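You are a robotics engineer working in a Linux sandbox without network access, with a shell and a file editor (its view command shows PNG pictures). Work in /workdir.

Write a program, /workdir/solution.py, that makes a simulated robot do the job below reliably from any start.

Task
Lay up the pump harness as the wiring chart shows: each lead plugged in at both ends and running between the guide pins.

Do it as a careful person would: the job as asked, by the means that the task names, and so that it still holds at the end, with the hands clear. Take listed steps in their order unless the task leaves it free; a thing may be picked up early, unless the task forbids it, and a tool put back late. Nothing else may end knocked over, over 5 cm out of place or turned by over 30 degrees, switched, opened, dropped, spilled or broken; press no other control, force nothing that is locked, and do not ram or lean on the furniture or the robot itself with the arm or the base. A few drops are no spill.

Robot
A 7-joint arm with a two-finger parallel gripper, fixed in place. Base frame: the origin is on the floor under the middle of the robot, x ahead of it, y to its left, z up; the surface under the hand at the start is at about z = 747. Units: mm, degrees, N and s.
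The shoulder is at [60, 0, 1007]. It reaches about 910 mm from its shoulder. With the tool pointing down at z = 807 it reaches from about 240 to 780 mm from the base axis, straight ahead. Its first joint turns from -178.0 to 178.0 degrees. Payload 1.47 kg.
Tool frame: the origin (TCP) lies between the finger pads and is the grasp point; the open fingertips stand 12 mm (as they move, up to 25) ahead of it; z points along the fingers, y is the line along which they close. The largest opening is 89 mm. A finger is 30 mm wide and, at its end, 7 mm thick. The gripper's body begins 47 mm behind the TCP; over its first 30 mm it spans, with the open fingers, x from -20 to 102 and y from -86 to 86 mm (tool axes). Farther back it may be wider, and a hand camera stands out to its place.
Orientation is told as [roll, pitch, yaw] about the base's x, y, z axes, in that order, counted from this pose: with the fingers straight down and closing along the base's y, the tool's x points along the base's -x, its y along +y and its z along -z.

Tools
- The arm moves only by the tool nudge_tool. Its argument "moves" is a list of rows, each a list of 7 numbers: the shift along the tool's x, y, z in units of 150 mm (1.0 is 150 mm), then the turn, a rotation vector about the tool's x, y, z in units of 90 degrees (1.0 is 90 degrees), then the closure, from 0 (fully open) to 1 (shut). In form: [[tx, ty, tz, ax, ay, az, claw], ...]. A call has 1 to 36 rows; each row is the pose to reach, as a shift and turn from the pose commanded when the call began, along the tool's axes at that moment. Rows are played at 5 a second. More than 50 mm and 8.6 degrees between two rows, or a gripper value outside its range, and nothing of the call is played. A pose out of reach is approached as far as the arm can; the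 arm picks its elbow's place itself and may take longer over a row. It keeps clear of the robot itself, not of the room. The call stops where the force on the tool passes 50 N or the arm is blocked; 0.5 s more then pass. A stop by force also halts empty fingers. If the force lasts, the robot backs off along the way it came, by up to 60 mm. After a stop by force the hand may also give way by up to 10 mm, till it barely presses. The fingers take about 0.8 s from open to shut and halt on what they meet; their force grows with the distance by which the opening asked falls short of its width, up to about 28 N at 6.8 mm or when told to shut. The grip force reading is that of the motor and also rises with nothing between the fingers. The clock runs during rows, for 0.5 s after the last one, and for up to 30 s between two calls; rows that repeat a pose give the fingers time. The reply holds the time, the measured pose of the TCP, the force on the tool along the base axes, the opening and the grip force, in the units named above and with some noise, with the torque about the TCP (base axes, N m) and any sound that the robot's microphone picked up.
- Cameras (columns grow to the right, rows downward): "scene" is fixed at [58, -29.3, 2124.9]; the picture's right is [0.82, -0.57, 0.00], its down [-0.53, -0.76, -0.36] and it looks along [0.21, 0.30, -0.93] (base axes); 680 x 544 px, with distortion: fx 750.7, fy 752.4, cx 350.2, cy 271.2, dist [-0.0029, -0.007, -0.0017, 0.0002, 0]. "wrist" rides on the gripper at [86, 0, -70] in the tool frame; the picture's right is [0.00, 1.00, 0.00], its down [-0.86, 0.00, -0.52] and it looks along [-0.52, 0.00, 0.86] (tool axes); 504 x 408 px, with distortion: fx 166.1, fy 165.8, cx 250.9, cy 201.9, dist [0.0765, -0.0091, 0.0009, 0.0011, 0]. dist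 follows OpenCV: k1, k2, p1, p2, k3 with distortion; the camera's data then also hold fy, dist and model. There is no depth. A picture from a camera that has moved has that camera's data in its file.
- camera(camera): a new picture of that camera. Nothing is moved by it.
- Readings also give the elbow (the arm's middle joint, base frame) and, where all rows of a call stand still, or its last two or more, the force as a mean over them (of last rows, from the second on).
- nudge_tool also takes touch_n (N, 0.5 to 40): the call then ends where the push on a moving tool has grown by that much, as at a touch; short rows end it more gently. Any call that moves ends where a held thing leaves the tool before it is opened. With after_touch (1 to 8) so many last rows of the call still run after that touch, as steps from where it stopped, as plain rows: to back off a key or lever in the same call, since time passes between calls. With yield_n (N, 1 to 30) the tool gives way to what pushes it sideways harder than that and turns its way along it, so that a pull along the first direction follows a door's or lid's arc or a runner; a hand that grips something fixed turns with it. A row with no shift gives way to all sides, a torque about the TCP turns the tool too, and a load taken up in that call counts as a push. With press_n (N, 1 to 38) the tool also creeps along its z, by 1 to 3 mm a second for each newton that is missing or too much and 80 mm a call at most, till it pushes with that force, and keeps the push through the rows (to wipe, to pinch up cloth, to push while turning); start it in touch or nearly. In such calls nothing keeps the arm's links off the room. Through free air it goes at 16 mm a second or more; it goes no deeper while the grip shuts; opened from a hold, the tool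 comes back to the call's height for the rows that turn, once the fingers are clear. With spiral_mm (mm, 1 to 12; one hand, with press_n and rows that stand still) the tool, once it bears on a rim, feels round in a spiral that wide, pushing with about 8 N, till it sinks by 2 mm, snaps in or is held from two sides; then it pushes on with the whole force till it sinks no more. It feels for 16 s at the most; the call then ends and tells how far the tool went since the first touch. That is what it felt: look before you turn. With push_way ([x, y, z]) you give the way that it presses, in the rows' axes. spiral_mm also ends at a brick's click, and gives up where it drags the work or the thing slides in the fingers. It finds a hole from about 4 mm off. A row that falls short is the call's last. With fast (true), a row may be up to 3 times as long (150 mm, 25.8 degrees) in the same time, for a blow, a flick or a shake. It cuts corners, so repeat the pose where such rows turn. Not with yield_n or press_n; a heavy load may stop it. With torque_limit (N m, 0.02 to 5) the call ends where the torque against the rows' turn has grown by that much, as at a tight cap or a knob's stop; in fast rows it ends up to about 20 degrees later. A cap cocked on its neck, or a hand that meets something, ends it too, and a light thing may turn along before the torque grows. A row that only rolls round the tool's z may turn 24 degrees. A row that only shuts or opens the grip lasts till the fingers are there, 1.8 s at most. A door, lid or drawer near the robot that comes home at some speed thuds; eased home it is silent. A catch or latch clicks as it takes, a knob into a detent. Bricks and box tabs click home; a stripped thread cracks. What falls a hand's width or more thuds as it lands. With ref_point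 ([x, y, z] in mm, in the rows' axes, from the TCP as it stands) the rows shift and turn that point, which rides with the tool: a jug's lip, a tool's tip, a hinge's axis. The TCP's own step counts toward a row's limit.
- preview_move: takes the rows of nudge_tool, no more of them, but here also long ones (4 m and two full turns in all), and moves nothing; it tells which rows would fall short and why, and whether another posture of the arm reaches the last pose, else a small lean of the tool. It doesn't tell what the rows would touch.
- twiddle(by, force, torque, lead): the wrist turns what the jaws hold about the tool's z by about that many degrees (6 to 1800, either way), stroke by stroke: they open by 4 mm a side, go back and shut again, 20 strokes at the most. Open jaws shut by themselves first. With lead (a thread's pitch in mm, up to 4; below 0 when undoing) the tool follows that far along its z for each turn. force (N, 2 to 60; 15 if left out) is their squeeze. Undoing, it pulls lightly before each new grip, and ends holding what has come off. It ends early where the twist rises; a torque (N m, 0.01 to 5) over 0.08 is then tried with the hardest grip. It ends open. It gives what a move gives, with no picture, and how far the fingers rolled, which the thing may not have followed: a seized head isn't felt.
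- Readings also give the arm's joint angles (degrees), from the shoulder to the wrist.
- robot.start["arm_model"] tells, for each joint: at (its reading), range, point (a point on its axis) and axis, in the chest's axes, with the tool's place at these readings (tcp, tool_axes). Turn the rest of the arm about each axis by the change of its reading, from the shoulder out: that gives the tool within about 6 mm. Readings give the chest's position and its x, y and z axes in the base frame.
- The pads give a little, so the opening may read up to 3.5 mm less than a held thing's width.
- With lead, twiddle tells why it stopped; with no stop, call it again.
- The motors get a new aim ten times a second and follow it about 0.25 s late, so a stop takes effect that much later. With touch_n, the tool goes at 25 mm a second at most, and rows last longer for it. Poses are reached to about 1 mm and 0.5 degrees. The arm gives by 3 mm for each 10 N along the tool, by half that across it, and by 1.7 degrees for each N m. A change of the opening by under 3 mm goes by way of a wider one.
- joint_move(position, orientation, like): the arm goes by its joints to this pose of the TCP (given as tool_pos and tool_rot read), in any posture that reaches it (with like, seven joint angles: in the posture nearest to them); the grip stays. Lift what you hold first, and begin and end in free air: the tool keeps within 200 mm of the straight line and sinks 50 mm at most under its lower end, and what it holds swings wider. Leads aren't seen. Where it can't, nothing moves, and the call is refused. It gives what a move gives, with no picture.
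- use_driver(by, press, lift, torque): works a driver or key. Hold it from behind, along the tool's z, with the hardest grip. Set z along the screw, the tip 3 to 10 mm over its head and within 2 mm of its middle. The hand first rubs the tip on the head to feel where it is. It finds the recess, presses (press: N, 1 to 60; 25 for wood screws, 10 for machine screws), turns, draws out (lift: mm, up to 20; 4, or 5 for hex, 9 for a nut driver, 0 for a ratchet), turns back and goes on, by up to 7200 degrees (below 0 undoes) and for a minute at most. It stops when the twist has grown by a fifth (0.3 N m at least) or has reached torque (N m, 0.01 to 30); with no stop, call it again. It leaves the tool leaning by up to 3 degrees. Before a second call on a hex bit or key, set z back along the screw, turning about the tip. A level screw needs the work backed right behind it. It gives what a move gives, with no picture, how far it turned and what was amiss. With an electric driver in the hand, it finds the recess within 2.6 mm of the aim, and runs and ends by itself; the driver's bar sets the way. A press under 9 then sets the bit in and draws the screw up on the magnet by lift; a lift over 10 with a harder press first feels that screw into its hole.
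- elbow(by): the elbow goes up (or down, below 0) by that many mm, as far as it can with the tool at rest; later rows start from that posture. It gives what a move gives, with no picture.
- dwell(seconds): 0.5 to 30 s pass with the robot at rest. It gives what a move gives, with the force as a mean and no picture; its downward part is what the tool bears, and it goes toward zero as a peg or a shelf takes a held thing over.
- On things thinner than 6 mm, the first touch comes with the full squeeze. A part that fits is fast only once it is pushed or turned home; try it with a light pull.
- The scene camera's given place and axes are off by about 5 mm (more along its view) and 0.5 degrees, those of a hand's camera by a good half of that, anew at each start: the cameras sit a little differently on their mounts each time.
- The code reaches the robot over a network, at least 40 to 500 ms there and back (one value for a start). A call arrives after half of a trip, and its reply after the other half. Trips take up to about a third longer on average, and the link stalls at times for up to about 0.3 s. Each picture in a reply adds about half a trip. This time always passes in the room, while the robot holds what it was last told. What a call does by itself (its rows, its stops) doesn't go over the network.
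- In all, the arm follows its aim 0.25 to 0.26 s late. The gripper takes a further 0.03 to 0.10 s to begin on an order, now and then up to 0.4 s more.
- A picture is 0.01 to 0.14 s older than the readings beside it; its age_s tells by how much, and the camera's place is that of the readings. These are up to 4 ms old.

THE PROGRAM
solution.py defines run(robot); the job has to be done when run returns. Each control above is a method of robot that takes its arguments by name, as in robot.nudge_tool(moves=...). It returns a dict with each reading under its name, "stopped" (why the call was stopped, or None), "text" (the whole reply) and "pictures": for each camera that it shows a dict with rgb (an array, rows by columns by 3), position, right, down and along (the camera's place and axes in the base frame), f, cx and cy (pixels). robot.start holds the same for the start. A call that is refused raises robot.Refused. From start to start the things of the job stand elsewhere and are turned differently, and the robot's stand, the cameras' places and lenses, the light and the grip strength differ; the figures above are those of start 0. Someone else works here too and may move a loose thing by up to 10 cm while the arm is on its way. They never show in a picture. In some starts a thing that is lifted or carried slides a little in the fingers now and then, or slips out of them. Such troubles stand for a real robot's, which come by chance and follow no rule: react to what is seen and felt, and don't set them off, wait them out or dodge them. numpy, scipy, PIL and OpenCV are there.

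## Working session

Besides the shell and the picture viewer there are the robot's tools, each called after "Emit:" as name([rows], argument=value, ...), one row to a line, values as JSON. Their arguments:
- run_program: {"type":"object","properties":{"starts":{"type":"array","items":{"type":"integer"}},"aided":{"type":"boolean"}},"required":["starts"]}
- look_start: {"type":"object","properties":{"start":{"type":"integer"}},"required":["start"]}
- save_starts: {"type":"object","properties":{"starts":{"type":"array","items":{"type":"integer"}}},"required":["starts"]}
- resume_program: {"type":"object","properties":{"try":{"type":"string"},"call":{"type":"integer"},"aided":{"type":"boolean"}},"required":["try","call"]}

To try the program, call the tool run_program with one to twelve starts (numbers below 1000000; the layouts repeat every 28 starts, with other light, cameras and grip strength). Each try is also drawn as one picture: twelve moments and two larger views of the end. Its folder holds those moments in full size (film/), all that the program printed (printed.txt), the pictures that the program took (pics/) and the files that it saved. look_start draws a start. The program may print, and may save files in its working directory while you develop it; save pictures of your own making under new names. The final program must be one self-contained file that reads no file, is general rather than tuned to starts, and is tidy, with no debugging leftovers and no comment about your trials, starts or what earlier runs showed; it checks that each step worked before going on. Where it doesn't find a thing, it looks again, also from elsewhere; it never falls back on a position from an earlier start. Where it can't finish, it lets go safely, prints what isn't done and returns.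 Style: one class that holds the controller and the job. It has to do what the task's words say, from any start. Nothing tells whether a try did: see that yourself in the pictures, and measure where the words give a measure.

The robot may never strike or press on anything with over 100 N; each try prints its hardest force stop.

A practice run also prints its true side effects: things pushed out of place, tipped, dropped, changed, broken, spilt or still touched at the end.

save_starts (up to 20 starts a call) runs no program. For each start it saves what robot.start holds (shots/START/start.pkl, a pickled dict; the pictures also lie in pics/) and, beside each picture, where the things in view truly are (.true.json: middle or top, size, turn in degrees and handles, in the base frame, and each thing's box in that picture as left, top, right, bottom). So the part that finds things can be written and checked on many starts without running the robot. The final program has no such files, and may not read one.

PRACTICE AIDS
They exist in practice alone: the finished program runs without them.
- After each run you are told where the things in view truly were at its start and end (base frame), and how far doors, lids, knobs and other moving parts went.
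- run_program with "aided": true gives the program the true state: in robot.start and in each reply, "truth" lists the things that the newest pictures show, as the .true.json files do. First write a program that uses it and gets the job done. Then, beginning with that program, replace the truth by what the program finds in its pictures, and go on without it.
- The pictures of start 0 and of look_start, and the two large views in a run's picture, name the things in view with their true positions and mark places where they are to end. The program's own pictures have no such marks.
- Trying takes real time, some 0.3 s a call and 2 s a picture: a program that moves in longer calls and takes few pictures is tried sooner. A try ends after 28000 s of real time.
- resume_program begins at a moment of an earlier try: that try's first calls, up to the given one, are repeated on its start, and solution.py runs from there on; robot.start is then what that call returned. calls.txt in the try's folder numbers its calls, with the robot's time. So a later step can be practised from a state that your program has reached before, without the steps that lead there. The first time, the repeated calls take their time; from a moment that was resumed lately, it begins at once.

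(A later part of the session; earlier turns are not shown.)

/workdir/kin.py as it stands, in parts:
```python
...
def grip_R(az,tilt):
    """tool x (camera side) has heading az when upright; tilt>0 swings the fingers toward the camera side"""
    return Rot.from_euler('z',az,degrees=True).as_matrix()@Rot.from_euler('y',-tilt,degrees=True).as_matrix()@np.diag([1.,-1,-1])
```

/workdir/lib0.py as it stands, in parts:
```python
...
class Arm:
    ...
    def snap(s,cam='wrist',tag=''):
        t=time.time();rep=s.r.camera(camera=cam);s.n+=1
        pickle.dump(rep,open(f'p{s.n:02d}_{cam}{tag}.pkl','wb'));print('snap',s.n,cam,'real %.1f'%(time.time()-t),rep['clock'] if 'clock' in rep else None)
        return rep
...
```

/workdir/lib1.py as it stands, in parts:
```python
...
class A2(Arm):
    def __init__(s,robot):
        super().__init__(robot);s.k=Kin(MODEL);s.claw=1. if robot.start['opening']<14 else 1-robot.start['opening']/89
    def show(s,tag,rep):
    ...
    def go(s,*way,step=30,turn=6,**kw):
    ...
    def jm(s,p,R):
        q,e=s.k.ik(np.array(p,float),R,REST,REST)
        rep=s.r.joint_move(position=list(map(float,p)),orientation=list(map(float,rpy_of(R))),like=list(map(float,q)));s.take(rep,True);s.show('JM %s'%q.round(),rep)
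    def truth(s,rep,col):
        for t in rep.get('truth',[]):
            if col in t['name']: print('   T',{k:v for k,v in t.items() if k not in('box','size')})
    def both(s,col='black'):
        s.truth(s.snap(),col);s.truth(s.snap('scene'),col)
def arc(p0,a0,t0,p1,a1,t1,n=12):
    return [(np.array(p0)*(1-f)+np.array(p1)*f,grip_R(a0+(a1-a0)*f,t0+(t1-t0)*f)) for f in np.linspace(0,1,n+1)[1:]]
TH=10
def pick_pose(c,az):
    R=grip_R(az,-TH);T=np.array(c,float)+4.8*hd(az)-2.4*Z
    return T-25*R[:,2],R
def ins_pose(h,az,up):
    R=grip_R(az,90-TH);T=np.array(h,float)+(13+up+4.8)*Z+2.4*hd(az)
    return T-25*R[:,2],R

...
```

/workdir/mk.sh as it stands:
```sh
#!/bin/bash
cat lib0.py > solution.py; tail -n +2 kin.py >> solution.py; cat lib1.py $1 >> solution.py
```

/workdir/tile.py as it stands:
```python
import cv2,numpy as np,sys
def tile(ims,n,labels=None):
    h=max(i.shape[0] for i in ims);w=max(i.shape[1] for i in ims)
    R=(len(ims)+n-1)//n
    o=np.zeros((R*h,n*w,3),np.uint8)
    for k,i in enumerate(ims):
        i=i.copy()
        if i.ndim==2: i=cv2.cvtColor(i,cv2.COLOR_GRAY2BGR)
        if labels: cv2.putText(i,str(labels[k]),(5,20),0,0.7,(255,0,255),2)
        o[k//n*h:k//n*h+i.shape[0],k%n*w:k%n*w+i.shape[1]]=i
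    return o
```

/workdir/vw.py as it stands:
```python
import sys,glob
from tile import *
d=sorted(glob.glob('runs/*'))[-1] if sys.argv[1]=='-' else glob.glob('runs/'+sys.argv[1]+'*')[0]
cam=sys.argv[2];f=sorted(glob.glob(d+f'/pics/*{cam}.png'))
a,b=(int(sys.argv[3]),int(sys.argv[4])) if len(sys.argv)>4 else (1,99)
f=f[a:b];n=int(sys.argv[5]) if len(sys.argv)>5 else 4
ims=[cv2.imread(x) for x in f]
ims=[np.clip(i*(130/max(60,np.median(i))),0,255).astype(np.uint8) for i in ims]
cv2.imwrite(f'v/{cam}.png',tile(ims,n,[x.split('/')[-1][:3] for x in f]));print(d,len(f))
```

```bash
cd /workdir; cat $(ls -d runs/* | tail -1)/printed.txt | sed 's/joint angles[^;]*//; s/real [0-9.]*//' | cut -c1-600 | head -32; python3 vw.py - wrist 0 99 3
```

```text
['stopped', 'text', 'clock', 'tool_pos', 'tool_rot', 'contact_force', 'ft_torque', 'opening', 'grip_force', '
GO 2 {}  want [ 474.  -207.5  804.1] [  0.  80. -90.] | clock: 36.1 ; tool_pos: [472.6, -207.6, 804.3] ; tool_rot: [-0.5, 80.1, -90.5] ; contact_force: [-0.1, -0.4, -0.1] ; ft_torque: [0.01, 0.01, 0.0] ; opening: 11.8 ; grip_force: 26.3 ; ; stops so far: 1, the hardest at 50 N
GO 3 {}  want [ 474.  -207.5  803.1] [  0.  80. -90.] | clock: 37.4 ; tool_pos: [472.7, -207.5, 803.4] ; tool_rot: [-0.5, 80.1, -90.5] ; contact_force: [0.0, -0.5, 0.2] ; mean force: [-0.46, -0.23, -0.45] ; ft_torque: [-0.03, -0.02, 0.05] ; opening: 11.8 ; grip_force: 27.4 ; ; stops so far: 1, the hardest at 50 N
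GO 3 {}  want [ 474.  -207.5  802.1] [  0.  80. -90.] | clock: 38.8 ; tool_pos: [472.7, -207.5, 803.5] ; tool_rot: [-0.5, 80.1, -90.5] ; contact_force: [0.4, 0.6, -0.5] ; mean force: [-0.36, -0.12, -0.39] ; ft_torque: [-0.02, -0.03, 0.0] ; opening: 11.8 ; grip_force: 27.1 ; ; stops so far: 1, the hardest at 50 N
GO 3 {}  want [ 474.  -207.5  801.1] [  0.  80. -90.] | clock: 40.2 ; tool_pos: [472.6, -207.0, 802.9] ; tool_rot: [-0.3, 80.2, -90.3] ; contact_force: [0.5, 1.1, 1.7] ; mean force: [0.04, 0.3, 2.19] ; ft_torque: [0.08, -0.01, -0.04] ; opening: 11.8 ; grip_force: 27.1 ; ; stops so far: 1, the hardest at 50 N
GO 3 {}  want [ 474.  -207.5  800.1] [  0.  80. -90.] | clock: 41.5 ; tool_pos: [472.9, -207.0, 802.2] ; tool_rot: [0.9, 79.9, -89.3] ; contact_force: [3.0, 1.3, 4.1] ; mean force: [1.73, 0.54, 4.14] ; ft_torque: [0.12, -0.07, -0.07] ; opening: 11.8 ; grip_force: 27.1 ; ; stops so far: 1, the hardest at 50 N
GO 3 {}  want [ 474.  -207.5  799.1] [  0.  80. -90.] | clock: 42.9 ; tool_pos: [473.1, -207.2, 801.9] ; tool_rot: [1.1, 80.0, -89.1] ; contact_force: [1.9, -0.8, 5.8] ; mean force: [1.71, 1.02, 5.79] ; ft_torque: [0.16, -0.04, -0.06] ; opening: 11.8 ; grip_force: 27.2 ; ; stops so far: 1, the hardest at 50 N
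GO 3 {}  want [ 474.  -207.5  798.1] [  0.  80. -90.] | clock: 44.2 ; tool_pos: [474.4, -207.5, 800.6] ; tool_rot: [2.5, 80.0, -87.9] ; contact_force: [5.0, 0.4, 6.5] ; mean force: [5.33, 0.94, 5.32] ; ft_torque: [0.13, -0.17, -0.1] ; opening: 11.8 ; grip_force: 27.1 ; ; stops so far: 1, the hardest at 50 N
GO 3 {}  want [ 474.  -207.5  797.1] [  0.  80. -90.] | clock: 45.6 ; tool_pos: [474.4, -207.5, 800.0] ; tool_rot: [2.6, 80.0, -87.8] ; contact_force: [5.0, 0.9, 5.9] ; mean force: [5.91, 0.53, 5.8] ; ft_torque: [0.16, -0.18, -0.1] ; opening: 11.8 ; grip_force: 26.8 ; ; stops so far: 1, the hardest at 50 N
GO 3 {}  want [ 474.  -207.5  796.1] [  0.  80. -90.] | clock: 46.9 ; tool_pos: [474.6, -207.4, 799.9] ; tool_rot: [1.7, 80.0, -88.6] ; contact_force: [3.3, -0.1, 6.5] ; mean force: [3.52, -0.04, 6.19] ; ft_torque: [0.13, -0.08, -0.09] ; opening: 11.8 ; grip_force: 27.3 ; ; stops so far: 1, the hardest at 50 N
GO 3 {}  want [ 474.  -207.5  795.1] [  0.  80. -90.] | clock: 48.3 ; tool_pos: [474.7, -207.4, 799.0] ; tool_rot: [2.0, 80.0, -88.2] ; contact_force: [4.4, 0.5, 6.9] ; mean force: [3.39, 0.04, 7.1] ; ft_torque: [0.12, -0.08, -0.03] ; opening: 11.8 ; grip_force: 26.4 ; ; stops so far: 1, the hardest at 50 N
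GO 3 {}  want [ 474.  -207.5  794.1] [  0.  80. -90.] | clock: 49.6 ; tool_pos: [474.7, -207.4, 799.0] ; tool_rot: [2.2, 80.0, -88.1] ; contact_force: [3.9, 1.2, 8.1] ; mean force: [3.11, 0.34, 7.93] ; ft_torque: [0.2, -0.11, -0.07] ; opening: 11.8 ; grip_force: 26.7 ; ; stops so far: 1, the hardest at 50 N
GO 3 {}  want [ 474.  -207.5  793.1] [  0.  80. -90.] | clock: 51.0 ; tool_pos: [474.6, -207.6, 798.0] ; tool_rot: [2.5, 80.2, -87.7] ; contact_force: [2.5, -0.2, 11.4] ; mean force: [2.75, 0.34, 10.31] ; ft_torque: [0.27, -0.1, -0.06] ; opening: 11.8 ; grip_force: 26.9 ; ; stops so far: 1, the hardest at 50 N
GO 3 {}  want [ 474.  -207.5  792.1] [  0.  80. -90.] | clock: 52.3 ; tool_pos: [474.6, -207.6, 798.0] ; tool_rot: [2.5, 80.2, -87.7] ; contact_force: [3.4, 1.3, 10.6] ; mean force: [2.59, 0.18, 10.28] ; ft_torque: [0.25, -0.09, -0.05] ; opening: 11.8 ; grip_force: 26.1 ; ; stops so far: 1, the hardest at 50 N
GO 3 {}  want [ 474.  -207.5  791.1] [  0.  80. -90.] | clock: 53.6 ; tool_pos: [474.5, -207.5, 797.6] ; tool_rot: [3.1, 80.1, -87.3] ; contact_force: [2.7, -1.5, 10.9] ; mean force: [2.97, -0.36, 11.46] ; ft_torque: [0.22, -0.1, -0.08] ; opening: 11.8 ; grip_force: 26.7 ; ; stops so far: 1, the hardest at 50 N
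snap 1 wrist  None
   T {'name': 'black harness lead', 'centre': [443.0, -37.0, 791.0], 'corners': [[335.0, 110.0, 749.0], [475.0, -185.0, 810.0], [475.0, -185.0, 810.0], [335.0, 110.0, 749.0]], 'top_z': 848.0}
   T {'name': 'black harness plug', 'centre': [326.0, 129.0, 747.0], 'yaw': 119.0, 'tilt': 85, 'foot_top_z': [739.0, 755.0]}
   T {'name': 'black harness plug', 'centre': [475.0, -185.0, 789.0], 'yaw': -1.0, 'tilt': 1, 'foot_top_z': [767.0, 812.0]}
snap 2 scene  None
   T {'name': 'black harness lead', 'centre': [443.0, -37.0, 791.0], 'corners': [[335.0, 110.0, 749.0], [475.0, -185.0, 810.0], [475.0, -185.0, 810.0], [335.0, 110.0, 749.0]], 'top_z': 848.0}
   T {'name': 'black harness plug', 'centre': [326.0, 129.0, 747.0], 'yaw': 119.0, 'tilt': 85, 'foot_top_z': [739.0, 755.0]}
   T {'name': 'black harness plug', 'centre': [475.0, -185.0, 789.0], 'yaw': -1.0, 'tilt': 1, 'foot_top_z': [767.0, 812.0]}
GO 3 {}  want [ 474.5 -207.5  797.6] [  3.1  80.1 -87.3] | clock: 55.9 ; tool_pos: [473.5, -206.1, 798.2] ; tool_rot: [1.5, 80.0, -88.9] ; contact_force: [0.3, -0.2, 0.7] ; mean force: [-0.23, -0.15, -0.14] ; ft_torque: [0.0, 0.02, -0.02] ; opening: 25.3 ; grip_force: 0.0 ; ; stops so far: 1, the hardest at 50 N
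snap 3 wrist  None
   T {'name': 'black harness lead', 'centre': [443.0, -36.0, 791.0], 'corners': [[335.0, 110.0, 749.0], [474.0, -185.0, 810.0], [474.0, -185.0, 810.0], [335.0, 110.0, 749.0]], 'top_z': 848.0}
   T {'name': 'black harness plug', 'centre': [326.0, 129.0, 747.0], 'yaw': 119.0, 'tilt': 85, 'foot_top_z': [739.0, 755.0]}
   T {'name': 'black harness plug', 'centre': [475.0, -185.0, 789.0], 'yaw': -1.0, 'tilt': 1, 'foot_top_z': [766.0, 812.0]}
snap 4 scene  None
   T {'name': 'black harness lead', 'centre': [443.0, -36.0, 791.0], 'corners': [[335.0, 110.0, 749.0], [474.0, -185.0, 810.0], [474.0, -185.0, 810.0], [335.0, 110.0, 749.0]], 'top_z': 848.0}
   T {'name': 'black harness plug', 'centre': [326.0, 129.0, 747.0], 'yaw': 119.0, 'tilt': 85, 'foot_top_z': [739.0, 755.0]}
   T {'name': 'black harness plug', 'centre': [475.0, -185.0, 789.0], 'yaw': -1.0, 'tilt': 1, 'foot_top_z': [766.0, 812.0]}
runs/006_start32 4
```

View /workdir/v/wrist.png

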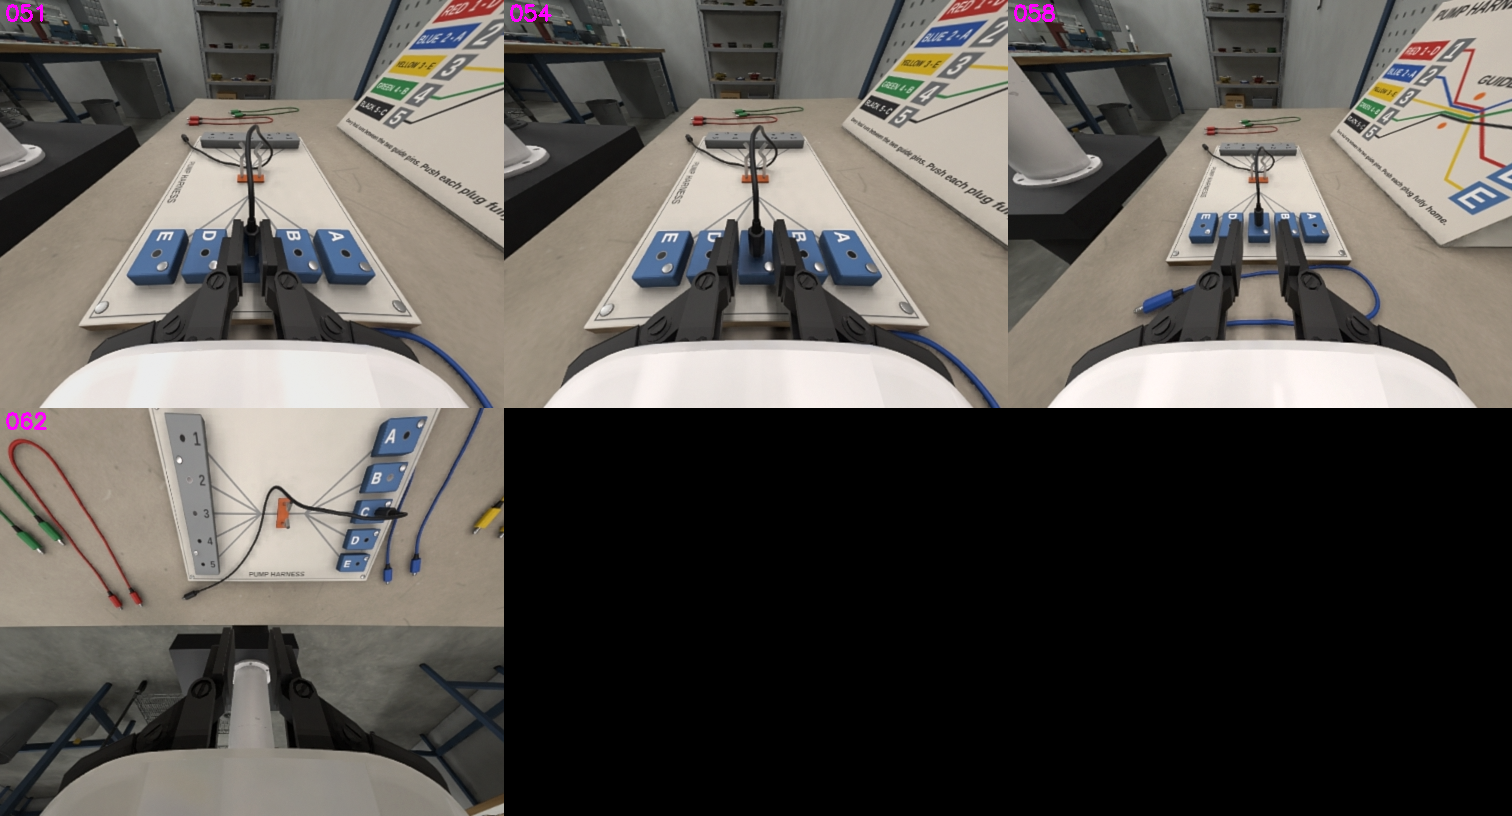

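```bash
cd /workdir; head -30 runs/006_start32/calls.txt | tr '\n' ';'; head -2 runs/006_start32/printed.txt; cat > e3.py <<'E'
def run(robot):
    print(robot.start['text'])
    a=A2(robot)
    h=[475,-185.3,774]
    a.go(ins_pose(h,90,14),(None,None),step=2)
    for up in (6,2,-2,-4,-6,-8,-10,-12,-14,-16,-18,-20):
        r=a.go(ins_pose(h,90,up),(None,None),(None,None),step=2)
        if abs(r['contact_force'][2])>32: break
    a.truth(a.snap(),'black')
    for up in (-8,-4,0,2,4,6,8,10,12,14,16,18,22):
        r=a.go(ins_pose(h,90,up),(None,None),(None,None),step=2)
    a.truth(a.snap(),'black')
    a.go(ins_pose([477.5,-183,774],90,12),(None,None),step=2)
    r=a.go((None,None),(None,None),(None,None),press_n=20,spiral_mm=5,push_way=list(map(float,a.R.T@-Z)))
    a.truth(a.snap(),'black')
E
./mk.sh e3.py
```

```text
1 4.1 s joint_move;2 8.0 s nudge_tool;3 10.0 s nudge_tool;4 10.9 s nudge_tool;5 13.0 s nudge_tool;6 14.0 s nudge_tool;7 15.6 s nudge_tool;8 15.8 s camera;9 17.4 s nudge_tool;10 17.7 s camera;11 19.2 s nudge_tool;12 19.3 s camera;13 19.6 s camera;14 21.5 s nudge_tool;15 21.8 s camera;16 22.1 s camera;17 25.4 s nudge_tool;18 25.6 s camera;19 26.0 s camera;20 29.2 s nudge_tool;21 29.7 s camera;22 30.1 s camera;23 32.1 s nudge_tool;24 32.3 s camera;25 32.7 s camera;26 34.9 s nudge_tool;27 36.1 s nudge_tool;28 37.4 s nudge_tool;29 38.8 s nudge_tool;30 40.2 s nudge_tool;['stopped', 'text', 'clock', 'tool_pos', 'tool_rot', 'contact_force', 'ft_torque', 'opening', 'grip_force', 'joint angles', 'elbow', "joints allow a turn about the tool's z of", 'chest position', 'chest axes', 'stops so far', 'stopped in row 7', 'truth', 'pictures', 'arm_model']
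GO 2 {} real 1.4 want [ 474.  -207.5  804.1] [  0.  80. -90.] | clock: 36.1 ; tool_pos: [472.6, -207.6, 804.3] ; tool_rot: [-0.5, 80.1, -90.5] ; contact_force: [-0.1, -0.4, -0.1] ; ft_torque: [0.01, 0.01, 0.0] ; opening: 11.8 ; grip_force: 26.3 ; joint angles: [86.7, -101.4, -98.7, 76.7, -22.1, 102.4, -103.5] ; stops so far: 1, the hardest at 50 N
```

Emit:
resume_program(try="005_start32", call=23, aided=true)

```text
start 32: the program ran to its end; ended at 79 s after 31 calls; force stops 1, the hardest at 50 N; side effects: lu black lead b is still touched; picture: runs/007_start32/film.png
truly, at the start (base frame, mm): red harness lead middle [444.0, 287.0, 743.0]; red harness plug middle [311.0, 285.0, 746.0], turned -80.0 degrees; red harness plug middle [318.0, 241.0, 746.0], turned -80.0 degrees; blue harness lead middle [506.0, -259.0, 743.0]; blue harness plug middle [369.0, -265.0, 746.0], turned -67.0 degrees; blue harness plug middle [387.0, -305.0, 746.0], turned -67.0 degrees; yellow harness lead middle [585.0, -416.0, 743.0]; yellow harness plug middle [459.0, -371.0, 746.0], turned -100.0 degrees; yellow harness plug middle [452.0, -415.0, 746.0], turned -100.0 degrees; green harness lead middle [555.0, 395.0, 743.0]; green harness plug middle [424.0, 369.0, 746.0], turned -69.0 degrees; green harness plug middle [439.0, 328.0, 746.0], turned -69.0 degrees; black harness lead middle [436.0, 175.0, 743.0]; black harness plug middle [302.0, 182.0, 746.0], turned -83.0 degrees; black harness plug middle [307.0, 138.0, 746.0], turned -83.0 degrees
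truly, at the end (base frame, mm): red harness lead middle [444.0, 287.0, 743.0]; red harness plug middle [311.0, 285.0, 746.0], turned -80.0 degrees; red harness plug middle [318.0, 241.0, 746.0], turned -80.0 degrees; blue harness lead middle [506.0, -259.0, 743.0]; blue harness plug middle [369.0, -265.0, 746.0], turned -67.0 degrees; blue harness plug middle [387.0, -305.0, 746.0], turned -67.0 degrees; yellow harness lead middle [585.0, -416.0, 743.0]; yellow harness plug middle [459.0, -371.0, 746.0], turned -100.0 degrees; green harness lead middle [555.0, 395.0, 743.0]; green harness plug middle [424.0, 369.0, 746.0], turned -69.0 degrees; green harness plug middle [439.0, 328.0, 746.0], turned -69.0 degrees; black harness lead middle [449.0, -33.0, 786.0]; black harness plug middle [320.0, 126.0, 748.0], turned -158.0 degrees; black harness plug middle [475.0, -186.0, 785.0], turned 2.0 degrees; wiring chart middle [811.0, 17.0, 873.0], turned -89.0 degrees
 ft_torque: [-0.03, -0.01, 0.01] ; opening: 11.8 ; grip_force: 27.1 ; joint angles: [86.9, -99.4, -99.3, 77.3, -20.3, 101.5, -103.7] ; stops so far: 1, the hardest at 50 N
GO 4 {} real 2.4 want [ 475.  -207.5  818.1] [  0.  80. -90.] | clock: 70.3 ; tool_pos: [476.1, -208.0, 818.4] ; tool_rot: [0.2, 79.7, -90.0] ; contact_force: [-1.0, 0.0, 0.5] ; mean force: [-0.06, -0.09, 0.17] ; ft_torque: [-0.01, 0.02, 0.01] ; opening: 11.8 ; grip_force: 26.7 ; joint angles: [86.7, -99.1, -99.0, 77.6, -20.0, 101.5, -103.3] ; stops so far: 1, the hardest at 50 N
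snap 2 wrist real 1.2 None
   T {'name': 'black harness lead', 'centre': [449.0, -33.0, 792.0], 'corners': [[330.0, 108.0, 750.0], [476.0, -185.0, 833.0], [476.0, -185.0, 833.0], [330.0, 108.0, 750.0]], 'top_z': 861.0}
   T {'name': 'black harness plug', 'centre': [320.0, 126.0, 748.0], 'yaw': -158.0, 'tilt': 83, 'foot_top_z': [736.0, 759.0]}
   T {'name': 'black harness plug', 'centre': [476.0, -185.0, 812.0], 'yaw': 1.0, 'tilt': 1, 'foot_top_z': [790.0, 835.0]}
GO 7 {} real 2.4 want [ 477.5 -205.2  808.1] [  0.  80. -90.] | clock: 72.8 ; tool_pos: [478.2, -205.5, 807.6] ; tool_rot: [0.1, 79.7, -90.2] ; contact_force: [-0.5, 0.1, -0.4] ; ft_torque: [0.0, -0.01, 0.02] ; opening: 11.8 ; grip_force: 26.7 ; joint angles: [87.3, -99.9, -99.6, 77.0, -20.7, 101.2, -104.0] ; stops so far: 1, the hardest at 50 N
GO 3 {'press_n': 20, 'spiral_mm': 5, 'push_way': [-0.9848077530122079, 0.0, 0.17364817766693041]} real 10.9 want [ 477.5 -205.2  808.1] [  0.  80. -90.] | clock: 78.4 ; tool_pos: [475.3, -208.7, 790.0] ; tool_rot: [1.6, 83.0, -88.0] ; contact_force: [0.0, 0.0, 1.3] ; mean force: [-1.52, 0.02, 7.17] ; ft_torque: [-0.04, 0.0, 0.02] ; opening: 11.8 ; grip_force: 26.1 ; joint angles: [89.6, -102.6, -100.5, 71.6, -20.0, 104.6, -106.4] ; the tool went since the first touch: [-2.7, -2.8, -10.1] ; heard: snap ; stops so far: 1, the hardest at 50 N ; stopped in row 3: it sank and bears again, or is held from two sides; the commanded pose is now the measured one
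snap 3 wrist real 2.1 None
   T {'name': 'black harness lead', 'centre': [449.0, -33.0, 786.0], 'corners': [[330.0, 108.0, 750.0], [475.0, -187.0, 806.0], [475.0, -187.0, 806.0], [330.0, 108.0, 750.0]], 'top_z': 838.0}
   T {'name': 'black harness plug', 'centre': [320.0, 126.0, 748.0], 'yaw': -158.0, 'tilt': 83, 'foot_top_z': [736.0, 759.0]}
   T {'name': 'black harness plug', 'centre': [475.0, -186.0, 785.0], 'yaw': 2.0, 'tilt': 3, 'foot_top_z': [762.0, 808.0]}
```

```bash
cd /workdir; cat $(ls -d runs/* | tail -1)/printed.txt | sed 's/joint angles[^;]*//; s/real [0-9.]*//; s/contact_force[^;]*; mean/mean/; s/ft_torque[^;]*;//' | cut -c1-700 | grep -v lead
```

```text
clock: 32.1
tool_pos: [473.0, -207.1, 812.2]
tool_rot: [-1.4, 80.0, -91.2]
contact_force: [0.6, -0.7, 0.7]
ft_torque: [0.01, 0.0, -0.01]
opening: 11.8
grip_force: 27.4

elbow: [98.2, -289.0, 945.9]
joints allow a turn about the tool's z of: [320.0, -80.0]
chest position: [-0.0, 0.0, 1007.0]
chest axes: [[1.0, 0.0, 0.0], [0.0, 1.0, 0.0], [0.0, 0.0, 1.0]]
stops so far: 1, the hardest at 50 N
GO 3 {}  want [ 475.  -207.5  810.1] [  0.  80. -90.] | clock: 33.5 ; tool_pos: [475.7, -207.8, 810.0] ; tool_rot: [-1.2, 79.9, -91.5] ; contact_force: [-0.1, -0.4, -0.1] ;  opening: 11.8 ; grip_force: 26.3 ; ; stops so far: 1, the hardest at 50 N
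GO 6 {}  want [ 475.  -207.5  802.1] [  0.  80. -90.] | clock: 35.4 ; tool_pos: [475.3, -207.5, 802.8] ; tool_rot: [-1.7, 80.1, -91.9] ; mean force: [-1.66, 0.88, 1.68] ;  opening: 11.8 ; grip_force: 26.7 ; ; stops so far: 1, the hardest at 50 N
GO 4 {}  want [ 475.  -207.5  798.1] [  0.  80. -90.] | clock: 37.0 ; tool_pos: [475.2, -207.6, 800.5] ; tool_rot: [-0.6, 80.0, -90.7] ; mean force: [-4.1, -0.02, 4.96] ;  opening: 11.8 ; grip_force: 26.3 ; ; stops so far: 1, the hardest at 50 N
GO 4 {}  want [ 475.  -207.5  794.1] [  0.  80. -90.] | clock: 38.5 ; tool_pos: [474.9, -207.7, 799.0] ; tool_rot: [0.9, 80.2, -89.3] ; mean force: [-2.1, 0.6, 8.19] ;  opening: 11.8 ; grip_force: 26.9 ; ; stops so far: 1, the hardest at 50 N
GO 3 {}  want [ 475.  -207.5  792.1] [  0.  80. -90.] | clock: 39.9 ; tool_pos: [475.1, -207.6, 797.6] ; tool_rot: [1.5, 80.3, -88.7] ; mean force: [-2.87, 0.86, 11.7] ;  opening: 11.8 ; grip_force: 27.0 ; ; stops so far: 1, the hardest at 50 N
GO 3 {}  want [ 475.  -207.5  790.1] [  0.  80. -90.] | clock: 41.2 ; tool_pos: [474.9, -207.6, 794.4] ; tool_rot: [1.2, 80.2, -89.0] ; mean force: [-2.05, 0.81, 8.95] ;  opening: 11.8 ; grip_force: 26.8 ; ; heard: snap ; stops so far: 1, the hardest at 50 N
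GO 3 {}  want [ 475.  -207.5  788.1] [  0.  80. -90.] | clock: 42.5 ; tool_pos: [475.3, -207.7, 793.8] ; tool_rot: [1.0, 80.3, -89.0] ; mean force: [-4.07, 1.87, 11.08] ;  opening: 11.8 ; grip_force: 26.6 ; ; stops so far: 1, the hardest at 50 N
GO 3 {}  want [ 475.  -207.5  786.1] [  0.  80. -90.] | clock: 43.8 ; tool_pos: [475.3, -207.8, 793.7] ; tool_rot: [1.5, 80.5, -88.5] ; mean force: [-5.52, 2.11, 16.01] ;  opening: 11.8 ; grip_force: 27.1 ; ; stops so far: 1, the hardest at 50 N
GO 3 {}  want [ 475.  -207.5  784.1] [  0.  80. -90.] | clock: 45.2 ; tool_pos: [475.3, -207.9, 793.6] ; tool_rot: [2.3, 80.6, -87.7] ; mean force: [-4.91, 0.42, 19.97] ;  opening: 11.8 ; grip_force: 27.0 ; ; stops so far: 1, the hardest at 50 N
GO 3 {}  want [ 475.  -207.5  782.1] [  0.  80. -90.] | clock: 46.6 ; tool_pos: [475.3, -207.9, 793.6] ; tool_rot: [2.7, 80.7, -87.3] ; mean force: [-5.43, 1.05, 21.66] ;  opening: 11.8 ; grip_force: 26.8 ; ; stops so far: 1, the hardest at 50 N
GO 3 {}  want [ 475.  -207.5  780.1] [  0.  80. -90.] | clock: 47.9 ; tool_pos: [475.3, -207.9, 791.4] ; tool_rot: [2.3, 80.9, -87.4] ; mean force: [-9.23, 1.45, 24.09] ;  opening: 11.8 ; grip_force: 27.4 ; ; stops so far: 1, the hardest at 50 N
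GO 3 {}  want [ 475.  -207.5  778.1] [  0.  80. -90.] | clock: 49.2 ; tool_pos: [475.0, -207.9, 790.8] ; tool_rot: [2.7, 80.9, -87.1] ; mean force: [-8.84, 0.17, 25.29] ;  opening: 11.8 ; grip_force: 27.1 ; ; stops so far: 1, the hardest at 50 N
GO 3 {}  want [ 475.  -207.5  776.1] [  0.  80. -90.] | clock: 50.6 ; tool_pos: [475.1, -208.0, 790.7] ; tool_rot: [2.9, 81.2, -86.7] ; mean force: [-10.29, 1.38, 29.92] ;  opening: 11.8 ; grip_force: 26.2 ; ; stops so far: 1, the hardest at 50 N
snap 1 wrist  None
   T {'name': 'black harness plug', 'centre': [320.0, 126.0, 748.0], 'yaw': -158.0, 'tilt': 83, 'foot_top_z': [736.0, 759.0]}
   T {'name': 'black harness plug', 'centre': [475.0, -185.0, 785.0], 'yaw': 1.0, 'tilt': 0, 'foot_top_z': [762.0, 808.0]}
GO 8 {}  want [ 475.  -207.5  788.1] [  0.  80. -90.] | clock: 53.3 ; tool_pos: [475.0, -207.6, 791.1] ; tool_rot: [0.4, 80.2, -89.6] ; mean force: [-3.47, 1.8, 7.12] ;  opening: 11.8 ; grip_force: 26.7 ; ; stops so far: 1, the hardest at 50 N
GO 4 {}  want [ 475.  -207.5  792.1] [  0.  80. -90.] | clock: 54.9 ; tool_pos: [474.9, -207.5, 791.3] ; tool_rot: [-0.2, 79.9, -90.3] ; mean force: [-1.52, 1.92, 0.92] ;  opening: 11.8 ; grip_force: 26.7 ; ; stops so far: 1, the hardest at 50 N
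GO 4 {}  want [ 475.  -207.5  796.1] [  0.  80. -90.] | clock: 56.5 ; tool_pos: [475.0, -207.1, 793.8] ; tool_rot: [-0.5, 79.4, -90.7] ; mean force: [-0.18, 1.15, -8.93] ;  opening: 11.8 ; grip_force: 26.8 ; ; stops so far: 1, the hardest at 50 N
GO 3 {}  want [ 475.  -207.5  798.1] [  0.  80. -90.] | clock: 57.8 ; tool_pos: [475.3, -207.7, 800.5] ; tool_rot: [0.5, 79.9, -89.5] ; mean force: [-3.52, 1.47, -2.39] ;  opening: 11.8 ; grip_force: 26.6 ; ; heard: pop ; stops so far: 1, the hardest at 50 N
GO 3 {}  want [ 475.  -207.5  800.1] [  0.  80. -90.] | clock: 59.2 ; tool_pos: [475.3, -207.8, 800.8] ; tool_rot: [0.0, 79.8, -90.1] ; mean force: [-1.84, 0.42, 0.87] ;  opening: 11.8 ; grip_force: 27.0 ; ; stops so far: 1, the hardest at 50 N
GO 3 {}  want [ 475.  -207.5  802.1] [  0.  80. -90.] | clock: 60.5 ; tool_pos: [475.7, -208.6, 801.8] ; tool_rot: [0.2, 79.7, -90.0] ; mean force: [0.41, -0.14, 0.01] ;  opening: 11.8 ; grip_force: 26.7 ; ; stops so far: 1, the hardest at 50 N
GO 3 {}  want [ 475.  -207.5  804.1] [  0.  80. -90.] | clock: 61.9 ; tool_pos: [476.0, -208.5, 803.6] ; tool_rot: [0.2, 79.7, -90.1] ; mean force: [-0.32, 0.17, -0.59] ;  opening: 11.8 ; grip_force: 26.8 ; ; stops so far: 1, the hardest at 50 N
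GO 3 {}  want [ 475.  -207.5  806.1] [  0.  80. -90.] | clock: 63.3 ; tool_pos: [476.1, -208.2, 805.9] ; tool_rot: [0.2, 79.7, -90.1] ; mean force: [0.1, 0.01, -0.08] ;  opening: 11.8 ; grip_force: 27.1 ; ; stops so far: 1, the hardest at 50 N
GO 3 {}  want [ 475.  -207.5  808.1] [  0.  80. -90.] | clock: 64.6 ; tool_pos: [476.1, -208.3, 808.0] ; tool_rot: [0.2, 79.7, -90.1] ; mean force: [-0.16, 0.17, -0.02] ;  opening: 11.8 ; grip_force: 26.9 ; ; stops so far: 1, the hardest at 50 N
GO 3 {}  want [ 475.  -207.5  810.1] [  0.  80. -90.] | clock: 65.9 ; tool_pos: [476.1, -208.0, 810.5] ; tool_rot: [0.2, 79.7, -90.1] ; mean force: [-0.12, 0.3, -0.27] ;  opening: 11.8 ; grip_force: 26.8 ; ; stops so far: 1, the hardest at 50 N
GO 3 {}  want [ 475.  -207.5  812.1] [  0.  80. -90.] | clock: 67.3 ; tool_pos: [475.4, -208.5, 812.2] ; tool_rot: [0.2, 79.7, -90.0] ; mean force: [0.0, 0.03, 0.34] ;  opening: 11.8 ; grip_force: 26.6 ; ; stops so far: 1, the hardest at 50 N
GO 3 {}  want [ 475.  -207.5  814.1] [  0.  80. -90.] | clock: 68.7 ; tool_pos: [476.1, -207.9, 814.1] ; tool_rot: [0.2, 79.7, -90.1] ; mean force: [-0.4, -0.01, -0.19] ;  opening: 11.8 ; grip_force: 27.1 ; ; stops so far: 1, the hardest at 50 N
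GO 4 {}  want [ 475.  -207.5  818.1] [  0.  80. -90.] | clock: 70.3 ; tool_pos: [476.1, -208.0, 818.4] ; tool_rot: [0.2, 79.7, -90.0] ; mean force: [-0.06, -0.09, 0.17] ;  opening: 11.8 ; grip_force: 26.7 ; ; stops so far: 1, the hardest at 50 N
snap 2 wrist  None
   T {'name': 'black harness plug', 'centre': [320.0, 126.0, 748.0], 'yaw': -158.0, 'tilt': 83, 'foot_top_z': [736.0, 759.0]}
   T {'name': 'black harness plug', 'centre': [476.0, -185.0, 812.0], 'yaw': 1.0, 'tilt': 1, 'foot_top_z': [790.0, 835.0]}
GO 7 {}  want [ 477.5 -205.2  808.1] [  0.  80. -90.] | clock: 72.8 ; tool_pos: [478.2, -205.5, 807.6] ; tool_rot: [0.1, 79.7, -90.2] ; contact_force: [-0.5, 0.1, -0.4] ;  opening: 11.8 ; grip_force: 26.7 ; ; stops so far: 1, the hardest at 50 N
GO 3 {'press_n': 20, 'spiral_mm': 5, 'push_way': [-0.9848077530122079, 0.0, 0.17364817766693041]}  want [ 477.5 -205.2  808.1] [  0.  80. -90.] | clock: 78.4 ; tool_pos: [475.3, -208.7, 790.0] ; tool_rot: [1.6, 83.0, -88.0] ; mean force: [-1.52, 0.02, 7.17] ;  opening: 11.8 ; grip_force: 26.1 ; ; the tool went since the first touch: [-2.7, -2.8, -10.1] ; heard: snap ; stops so far: 1, the hardest at 50 N ; stopped in row 3: it sank and bears again, or is held from two sides; the commanded pose is now the measured one
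snap 3 wrist  None
   T {'name': 'black harness plug', 'centre': [320.0, 126.0, 748.0], 'yaw': -158.0, 'tilt': 83, 'foot_top_z': [736.0, 759.0]}
   T {'name': 'black harness plug', 'centre': [475.0, -186.0, 785.0], 'yaw': 2.0, 'tilt': 3, 'foot_top_z': [762.0, 808.0]}
```

```bash
cd /workdir; sed -i 's/Kin(MODEL)/Kin(robot.start)/' lib1.py; cat >> lib1.py <<'E'
def true_plugs(rep,col):
    T=rep['truth'];L=[t for t in T if t['name']==col+' harness lead'][0];out=[]
    for t in T:
        if t['name']==col+' harness plug':
            c=np.array(t['centre']);e=min(L['corners'],key=lambda q:abs(np.linalg.norm(q-c)-21));d=e-c
            out.append((c,np.degrees(np.arctan2(d[1],d[0]))))
    return out
def pick(a,c,az):
    p,R=pick_pose(c,az);a.go((p+60*Z,R,.68),(None,None));a.p,a.R=a.mp,a.mR
    a.go((p,R),step=15);a.go((None,None,1));return p,R
def insert(a,h,az):
    a.go(ins_pose(h,az,14),(None,None),step=10);a.p,a.R=a.mp,a.mR
    a.go(ins_pose(h,az,12),(None,None))
    r=a.go((None,None),(None,None),(None,None),press_n=20,spiral_mm=5,push_way=list(map(float,a.R.T@-Z)))
    a.go((None,None,.72),(None,None))
E
cat > e4.py <<'E'
def run(robot):
    a=A2(robot)
    a.jm([400,100,1000],grip_R(0,0))
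    p,R=pick(a,[302,182,746],7)
    a.go((p+90*Z,R),step=20)
    h=[399,85,772]
    p1,R1=ins_pose(h,-90,70)
    a.go(*arc(p+90*Z,7,-TH,p1,-90,90-TH,20));a.both()
    insert(a,h,-90);a.both()
    a.go((a.p-35*a.R[:,2],None));a.snap();a.go((a.p-40*a.R[:,2]+60*Z,None));a.both()
    a.go(*arc(a.p,-90,80,[330,160,930],0,0,20));a.both()
E
./mk.sh e4.py
```

```text
(no output)
```

Emit:
run_program(starts=[32], aided=true)

```text
start 32: the program ran to its end; ended at 46 s after 24 calls; force stops 0; side effects: none; picture: runs/008_start32/film.png
truly, at the start (base frame, mm): red harness lead middle [444.0, 287.0, 743.0]; red harness plug middle [311.0, 285.0, 746.0], turned -80.0 degrees; red harness plug middle [318.0, 241.0, 746.0], turned -80.0 degrees; blue harness lead middle [506.0, -259.0, 743.0]; blue harness plug middle [369.0, -265.0, 746.0], turned -67.0 degrees; blue harness plug middle [387.0, -305.0, 746.0], turned -67.0 degrees; yellow harness lead middle [585.0, -416.0, 743.0]; yellow harness plug middle [459.0, -371.0, 746.0], turned -100.0 degrees; yellow harness plug middle [452.0, -415.0, 746.0], turned -100.0 degrees; green harness lead middle [555.0, 395.0, 743.0]; green harness plug middle [424.0, 369.0, 746.0], turned -69.0 degrees; green harness plug middle [439.0, 328.0, 746.0], turned -69.0 degrees; black harness lead middle [436.0, 175.0, 743.0]; black harness plug middle [302.0, 182.0, 746.0], turned -83.0 degrees; black harness plug middle [307.0, 138.0, 746.0], turned -83.0 degrees
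truly, at the end (base frame, mm): red harness lead middle [444.0, 287.0, 743.0]; red harness plug middle [311.0, 285.0, 746.0], turned -80.0 degrees; red harness plug middle [318.0, 241.0, 746.0], turned -80.0 degrees; blue harness lead middle [506.0, -259.0, 743.0]; blue harness plug middle [369.0, -265.0, 746.0], turned -67.0 degrees; blue harness plug middle [387.0, -305.0, 746.0], turned -67.0 degrees; yellow harness lead middle [585.0, -416.0, 743.0]; yellow harness plug middle [459.0, -371.0, 746.0], turned -100.0 degrees; yellow harness plug middle [452.0, -415.0, 746.0], turned -100.0 degrees; green harness lead middle [555.0, 395.0, 743.0]; green harness plug middle [424.0, 369.0, 746.0], turned -69.0 degrees; green harness plug middle [439.0, 328.0, 746.0], turned -69.0 degrees; black harness lead middle [453.0, 122.0, 772.0]; black harness plug middle [399.0, 85.0, 785.0], turned 179.0 degrees; black harness plug middle [308.0, 133.0, 746.0], turned -90.0 degrees
5, -69.8, 120.5, 97.7, -6.8, 98.4, 123.1]
snap 6 wrist real 1.0 None
   T {'name': 'black harness lead', 'centre': [453.0, 122.0, 772.0], 'corners': [[329.0, 133.0, 746.0], [329.0, 133.0, 746.0], [534.0, 138.0, 744.0], [534.0, 161.0, 759.0]], 'top_z': 833.0}
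   T {'name': 'black harness plug', 'centre': [399.0, 85.0, 785.0], 'yaw': 179.0, 'tilt': 1, 'foot_top_z': [762.0, 808.0]}
   T {'name': 'black harness plug', 'centre': [308.0, 133.0, 746.0], 'yaw': -90.0, 'tilt': 90, 'foot_top_z': [738.0, 755.0]}
snap 7 scene real 1.5 None
   T {'name': 'black harness lead', 'centre': [453.0, 122.0, 772.0], 'corners': [[329.0, 133.0, 746.0], [329.0, 133.0, 746.0], [534.0, 138.0, 744.0], [534.0, 161.0, 759.0]], 'top_z': 833.0}
   T {'name': 'black harness plug', 'centre': [399.0, 85.0, 785.0], 'yaw': 179.0, 'tilt': 1, 'foot_top_z': [762.0, 808.0]}
   T {'name': 'black harness plug', 'centre': [308.0, 133.0, 746.0], 'yaw': -90.0, 'tilt': 90, 'foot_top_z': [738.0, 755.0]}
GO 36 {} real 4.3 want [337.  162.4 923. ] [  0.   8. 171.] | clock: 43.3 ; tool_pos: [336.4, 162.1, 922.8] ; tool_rot: [-0.2, 8.3, 171.0] ; contact_force: [0.0, 1.0, -0.4] ; ft_torque: [-0.04, 0.01, -0.02] ; opening: 25.5 ; grip_force: 0.0 ; joint angles: [19.2, -33.0, 14.0, 155.5, 3.1, 50.2, 38.6]
GO 4 {} real 1.4 want [330. 160. 930.] [  0.   0. 180.] | clock: 44.8 ; tool_pos: [329.3, 159.7, 930.1] ; tool_rot: [-0.1, 0.4, -180.0] ; contact_force: [-0.3, -0.5, 0.0] ; ft_torque: [0.02, -0.02, 0.01] ; opening: 25.5 ; grip_force: 0.0 ; joint angles: [21.5, -29.6, 8.6, 150.6, 4.8, 58.4, 26.5]
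snap 8 wrist real 1.8 None
   T {'name': 'black harness lead', 'centre': [453.0, 122.0, 772.0], 'corners': [[329.0, 133.0, 746.0], [329.0, 133.0, 746.0], [534.0, 138.0, 744.0], [534.0, 161.0, 759.0]], 'top_z': 833.0}
   T {'name': 'black harness plug', 'centre': [399.0, 85.0, 785.0], 'yaw': 179.0, 'tilt': 1, 'foot_top_z': [762.0, 808.0]}
   T {'name': 'black harness plug', 'centre': [308.0, 133.0, 746.0], 'yaw': -90.0, 'tilt': 90, 'foot_top_z': [738.0, 755.0]}
snap 9 scene real 1.5 None
   T {'name': 'black harness lead', 'centre': [453.0, 122.0, 772.0], 'corners': [[329.0, 133.0, 746.0], [329.0, 133.0, 746.0], [534.0, 138.0, 744.0], [534.0, 161.0, 759.0]], 'top_z': 833.0}
   T {'name': 'black harness plug', 'centre': [399.0, 85.0, 785.0], 'yaw': 179.0, 'tilt': 1, 'foot_top_z': [762.0, 808.0]}
   T {'name': 'black harness plug', 'centre': [308.0, 133.0, 746.0], 'yaw': -90.0, 'tilt': 90, 'foot_top_z': [738.0, 755.0]}
```

```bash
cd /workdir; cat > pr.sh <<'E'
#!/bin/bash
cat $(ls -d runs/* | tail -1)/printed.txt | sed 's/real [0-9.]*//; s/contact_force[^;]*; mean/mean/; s/ft_torque[^;]*;//; s/want.*| clock/clock/; s/grip_force[^;]*;//; s/tool_rot[^;]*;//' | grep -v '^snap' | uniq | cut -c1-400
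E
chmod +x pr.sh; ./pr.sh;  python3 vw.py - wrist 1 99 3; python3 vw.py - scene 1 7 2
```

```text
JM [ 11. -24.   5. 134.   2.  69.  15.] clock: 4.1 ; tool_pos: [399.7, 100.2, 999.8] ;  contact_force: [0.5, -0.6, 0.9] ;  opening: 88.7 ;  joint angles: [11.2, -23.8, 4.6, 134.6, 1.9, 69.0, 14.9]
GO 9 {}  clock: 6.6 ; tool_pos: [310.7, 184.2, 828.8] ;  contact_force: [0.4, -0.1, -0.4] ;  opening: 28.0 ;  joint angles: [19.8, -10.2, 14.1, 151.5, 9.7, 47.9, 19.4]
GO 5 {}  clock: 8.6 ; tool_pos: [311.0, 182.4, 769.0] ;  contact_force: [-1.1, -0.6, -0.7] ;  opening: 28.0 ;  joint angles: [19.5, 0.5, 14.5, 153.9, 7.4, 34.6, 20.7]
GO 1 {}  clock: 10.0 ; tool_pos: [311.2, 182.4, 769.3] ;  mean force: [0.06, 0.03, 0.2] ;  opening: 11.8 ;  joint angles: [19.5, 0.5, 14.6, 153.9, 7.4, 34.6, 20.7]
GO 5 {}  clock: 11.8 ; tool_pos: [310.7, 181.4, 858.6] ;  contact_force: [-0.4, -1.1, 0.1] ;  opening: 11.8 ;  joint angles: [19.7, -15.1, 13.7, 150.1, 9.5, 53.8, 19.5]
GO 36 {}  clock: 19.7 ; tool_pos: [390.1, 114.5, 863.1] ;  contact_force: [-0.6, -0.1, -0.2] ;  opening: 11.8 ;  joint angles: [-64.9, -54.3, 111.0, 128.2, -9.7, 71.7, 122.8]
GO 4 {}  clock: 21.2 ; tool_pos: [399.3, 107.1, 864.9] ;  contact_force: [0.8, 0.1, -0.3] ;  opening: 11.8 ;  joint angles: [-75.2, -62.6, 115.9, 117.2, -8.4, 83.3, 123.2]
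   T {'name': 'black harness lead', 'centre': [452.0, 109.0, 800.0], 'corners': [[329.0, 128.0, 746.0], [329.0, 128.0, 746.0], [537.0, 130.0, 785.0], [537.0, 130.0, 780.0]], 'top_z': 900.0}
   T {'name': 'black harness plug', 'centre': [399.0, 84.0, 856.0], 'yaw': 180.0, 'tilt': 1, 'foot_top_z': [833.0, 879.0]}
   T {'name': 'black harness plug', 'centre': [308.0, 128.0, 746.0], 'yaw': 90.0, 'tilt': 90, 'foot_top_z': [740.0, 752.0]}
   T {'name': 'black harness lead', 'centre': [452.0, 109.0, 800.0], 'corners': [[329.0, 128.0, 746.0], [329.0, 128.0, 746.0], [537.0, 130.0, 785.0], [537.0, 130.0, 780.0]], 'top_z': 900.0}
   T {'name': 'black harness plug', 'centre': [399.0, 84.0, 856.0], 'yaw': 180.0, 'tilt': 1, 'foot_top_z': [833.0, 879.0]}
   T {'name': 'black harness plug', 'centre': [308.0, 128.0, 746.0], 'yaw': 90.0, 'tilt': 90, 'foot_top_z': [740.0, 752.0]}
GO 7 {}  clock: 24.2 ; tool_pos: [398.7, 107.1, 808.5] ;  contact_force: [0.1, 0.8, 0.2] ;  opening: 11.8 ;  joint angles: [-79.2, -67.7, 122.0, 114.7, -4.5, 80.6, 126.5]
GO 2 {}  clock: 25.3 ; tool_pos: [399.1, 107.0, 806.4] ;  contact_force: [-0.2, -0.3, 0.1] ;  opening: 11.8 ;  joint angles: [-79.9, -68.5, 122.4, 113.7, -4.3, 81.4, 126.4]
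GO 3 {'press_n': 20, 'spiral_mm': 5, 'push_way': [-0.9848077530122079, 0.0, 0.17364817766693041]}  clock: 29.6 ; tool_pos: [399.4, 109.0, 792.2] ;  mean force: [-0.59, 1.78, 8.42] ;  opening: 11.8 ;  joint angles: [-81.5, -73.3, 124.4, 109.7, -3.7, 84.2, 127.0] ; the tool went since the first touch: [0.2, 1.3, -8.4] ; heard: snap ; stopped in row 3: it sank and bears again, or is held from two sid
GO 2 {}  clock: 31.0 ; tool_pos: [399.3, 108.9, 792.3] ;  mean force: [0.05, 0.38, -0.08] ;  opening: 25.5 ;  joint angles: [-81.4, -73.2, 124.3, 109.8, -3.6, 84.1, 127.1]
   T {'name': 'black harness lead', 'centre': [453.0, 122.0, 772.0], 'corners': [[329.0, 133.0, 746.0], [329.0, 133.0, 746.0], [534.0, 138.0, 744.0], [534.0, 161.0, 759.0]], 'top_z': 833.0}
   T {'name': 'black harness plug', 'centre': [399.0, 85.0, 785.0], 'yaw': 179.0, 'tilt': 1, 'foot_top_z': [762.0, 808.0]}
   T {'name': 'black harness plug', 'centre': [308.0, 133.0, 746.0], 'yaw': -90.0, 'tilt': 90, 'foot_top_z': [738.0, 755.0]}
   T {'name': 'black harness lead', 'centre': [453.0, 122.0, 772.0], 'corners': [[329.0, 133.0, 746.0], [329.0, 133.0, 746.0], [534.0, 138.0, 744.0], [534.0, 161.0, 759.0]], 'top_z': 833.0}
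   T {'name': 'black harness plug', 'centre': [399.0, 85.0, 785.0], 'yaw': 179.0, 'tilt': 1, 'foot_top_z': [762.0, 808.0]}
   T {'name': 'black harness plug', 'centre': [308.0, 133.0, 746.0], 'yaw': -90.0, 'tilt': 90, 'foot_top_z': [738.0, 755.0]}
GO 2 {}  clock: 32.8 ; tool_pos: [399.5, 143.4, 796.3] ;  contact_force: [-0.2, -0.9, 0.4] ;  opening: 25.5 ;  joint angles: [-81.8, -74.4, 124.2, 103.1, -2.8, 89.7, 126.4]
GO 3 {}  clock: 34.7 ; tool_pos: [400.1, 184.8, 860.5] ;  contact_force: [0.7, 0.1, 0.1] ;  opening: 25.5 ;  joint angles: [-80.5, -69.8, 120.5, 97.7, -6.8, 98.4, 123.1]
   T {'name': 'black harness lead', 'centre': [453.0, 122.0, 772.0], 'corners': [[329.0, 133.0, 746.0], [329.0, 133.0, 746.0], [534.0, 138.0, 744.0], [534.0, 161.0, 759.0]], 'top_z': 833.0}
   T {'name': 'black harness plug', 'centre': [399.0, 85.0, 785.0], 'yaw': 179.0, 'tilt': 1, 'foot_top_z': [762.0, 808.0]}
   T {'name': 'black harness plug', 'centre': [308.0, 133.0, 746.0], 'yaw': -90.0, 'tilt': 90, 'foot_top_z': [738.0, 755.0]}
   T {'name': 'black harness lead', 'centre': [453.0, 122.0, 772.0], 'corners': [[329.0, 133.0, 746.0], [329.0, 133.0, 746.0], [534.0, 138.0, 744.0], [534.0, 161.0, 759.0]], 'top_z': 833.0}
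   T {'name': 'black harness plug', 'centre': [399.0, 85.0, 785.0], 'yaw': 179.0, 'tilt': 1, 'foot_top_z': [762.0, 808.0]}
   T {'name': 'black harness plug', 'centre': [308.0, 133.0, 746.0], 'yaw': -90.0, 'tilt': 90, 'foot_top_z': [738.0, 755.0]}
GO 36 {}  clock: 43.3 ; tool_pos: [336.4, 162.1, 922.8] ;  contact_force: [0.0, 1.0, -0.4] ;  opening: 25.5 ;  joint angles: [19.2, -33.0, 14.0, 155.5, 3.1, 50.2, 38.6]
GO 4 {}  clock: 44.8 ; tool_pos: [329.3, 159.7, 930.1] ;  contact_force: [-0.3, -0.5, 0.0] ;  opening: 25.5 ;  joint angles: [21.5, -29.6, 8.6, 150.6, 4.8, 58.4, 26.5]
   T {'name': 'black harness lead', 'centre': [453.0, 122.0, 772.0], 'corners': [[329.0, 133.0, 746.0], [329.0, 133.0, 746.0], [534.0, 138.0, 744.0], [534.0, 161.0, 759.0]], 'top_z': 833.0}
   T {'name': 'black harness plug', 'centre': [399.0, 85.0, 785.0], 'yaw': 179.0, 'tilt': 1, 'foot_top_z': [762.0, 808.0]}
   T {'name': 'black harness plug', 'centre': [308.0, 133.0, 746.0], 'yaw': -90.0, 'tilt': 90, 'foot_top_z': [738.0, 755.0]}
   T {'name': 'black harness lead', 'centre': [453.0, 122.0, 772.0], 'corners': [[329.0, 133.0, 746.0], [329.0, 133.0, 746.0], [534.0, 138.0, 744.0], [534.0, 161.0, 759.0]], 'top_z': 833.0}
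   T {'name': 'black harness plug', 'centre': [399.0, 85.0, 785.0], 'yaw': 179.0, 'tilt': 1, 'foot_top_z': [762.0, 808.0]}
   T {'name': 'black harness plug', 'centre': [308.0, 133.0, 746.0], 'yaw': -90.0, 'tilt': 90, 'foot_top_z': [738.0, 755.0]}
runs/008_start32 5
runs/008_start32 4
```

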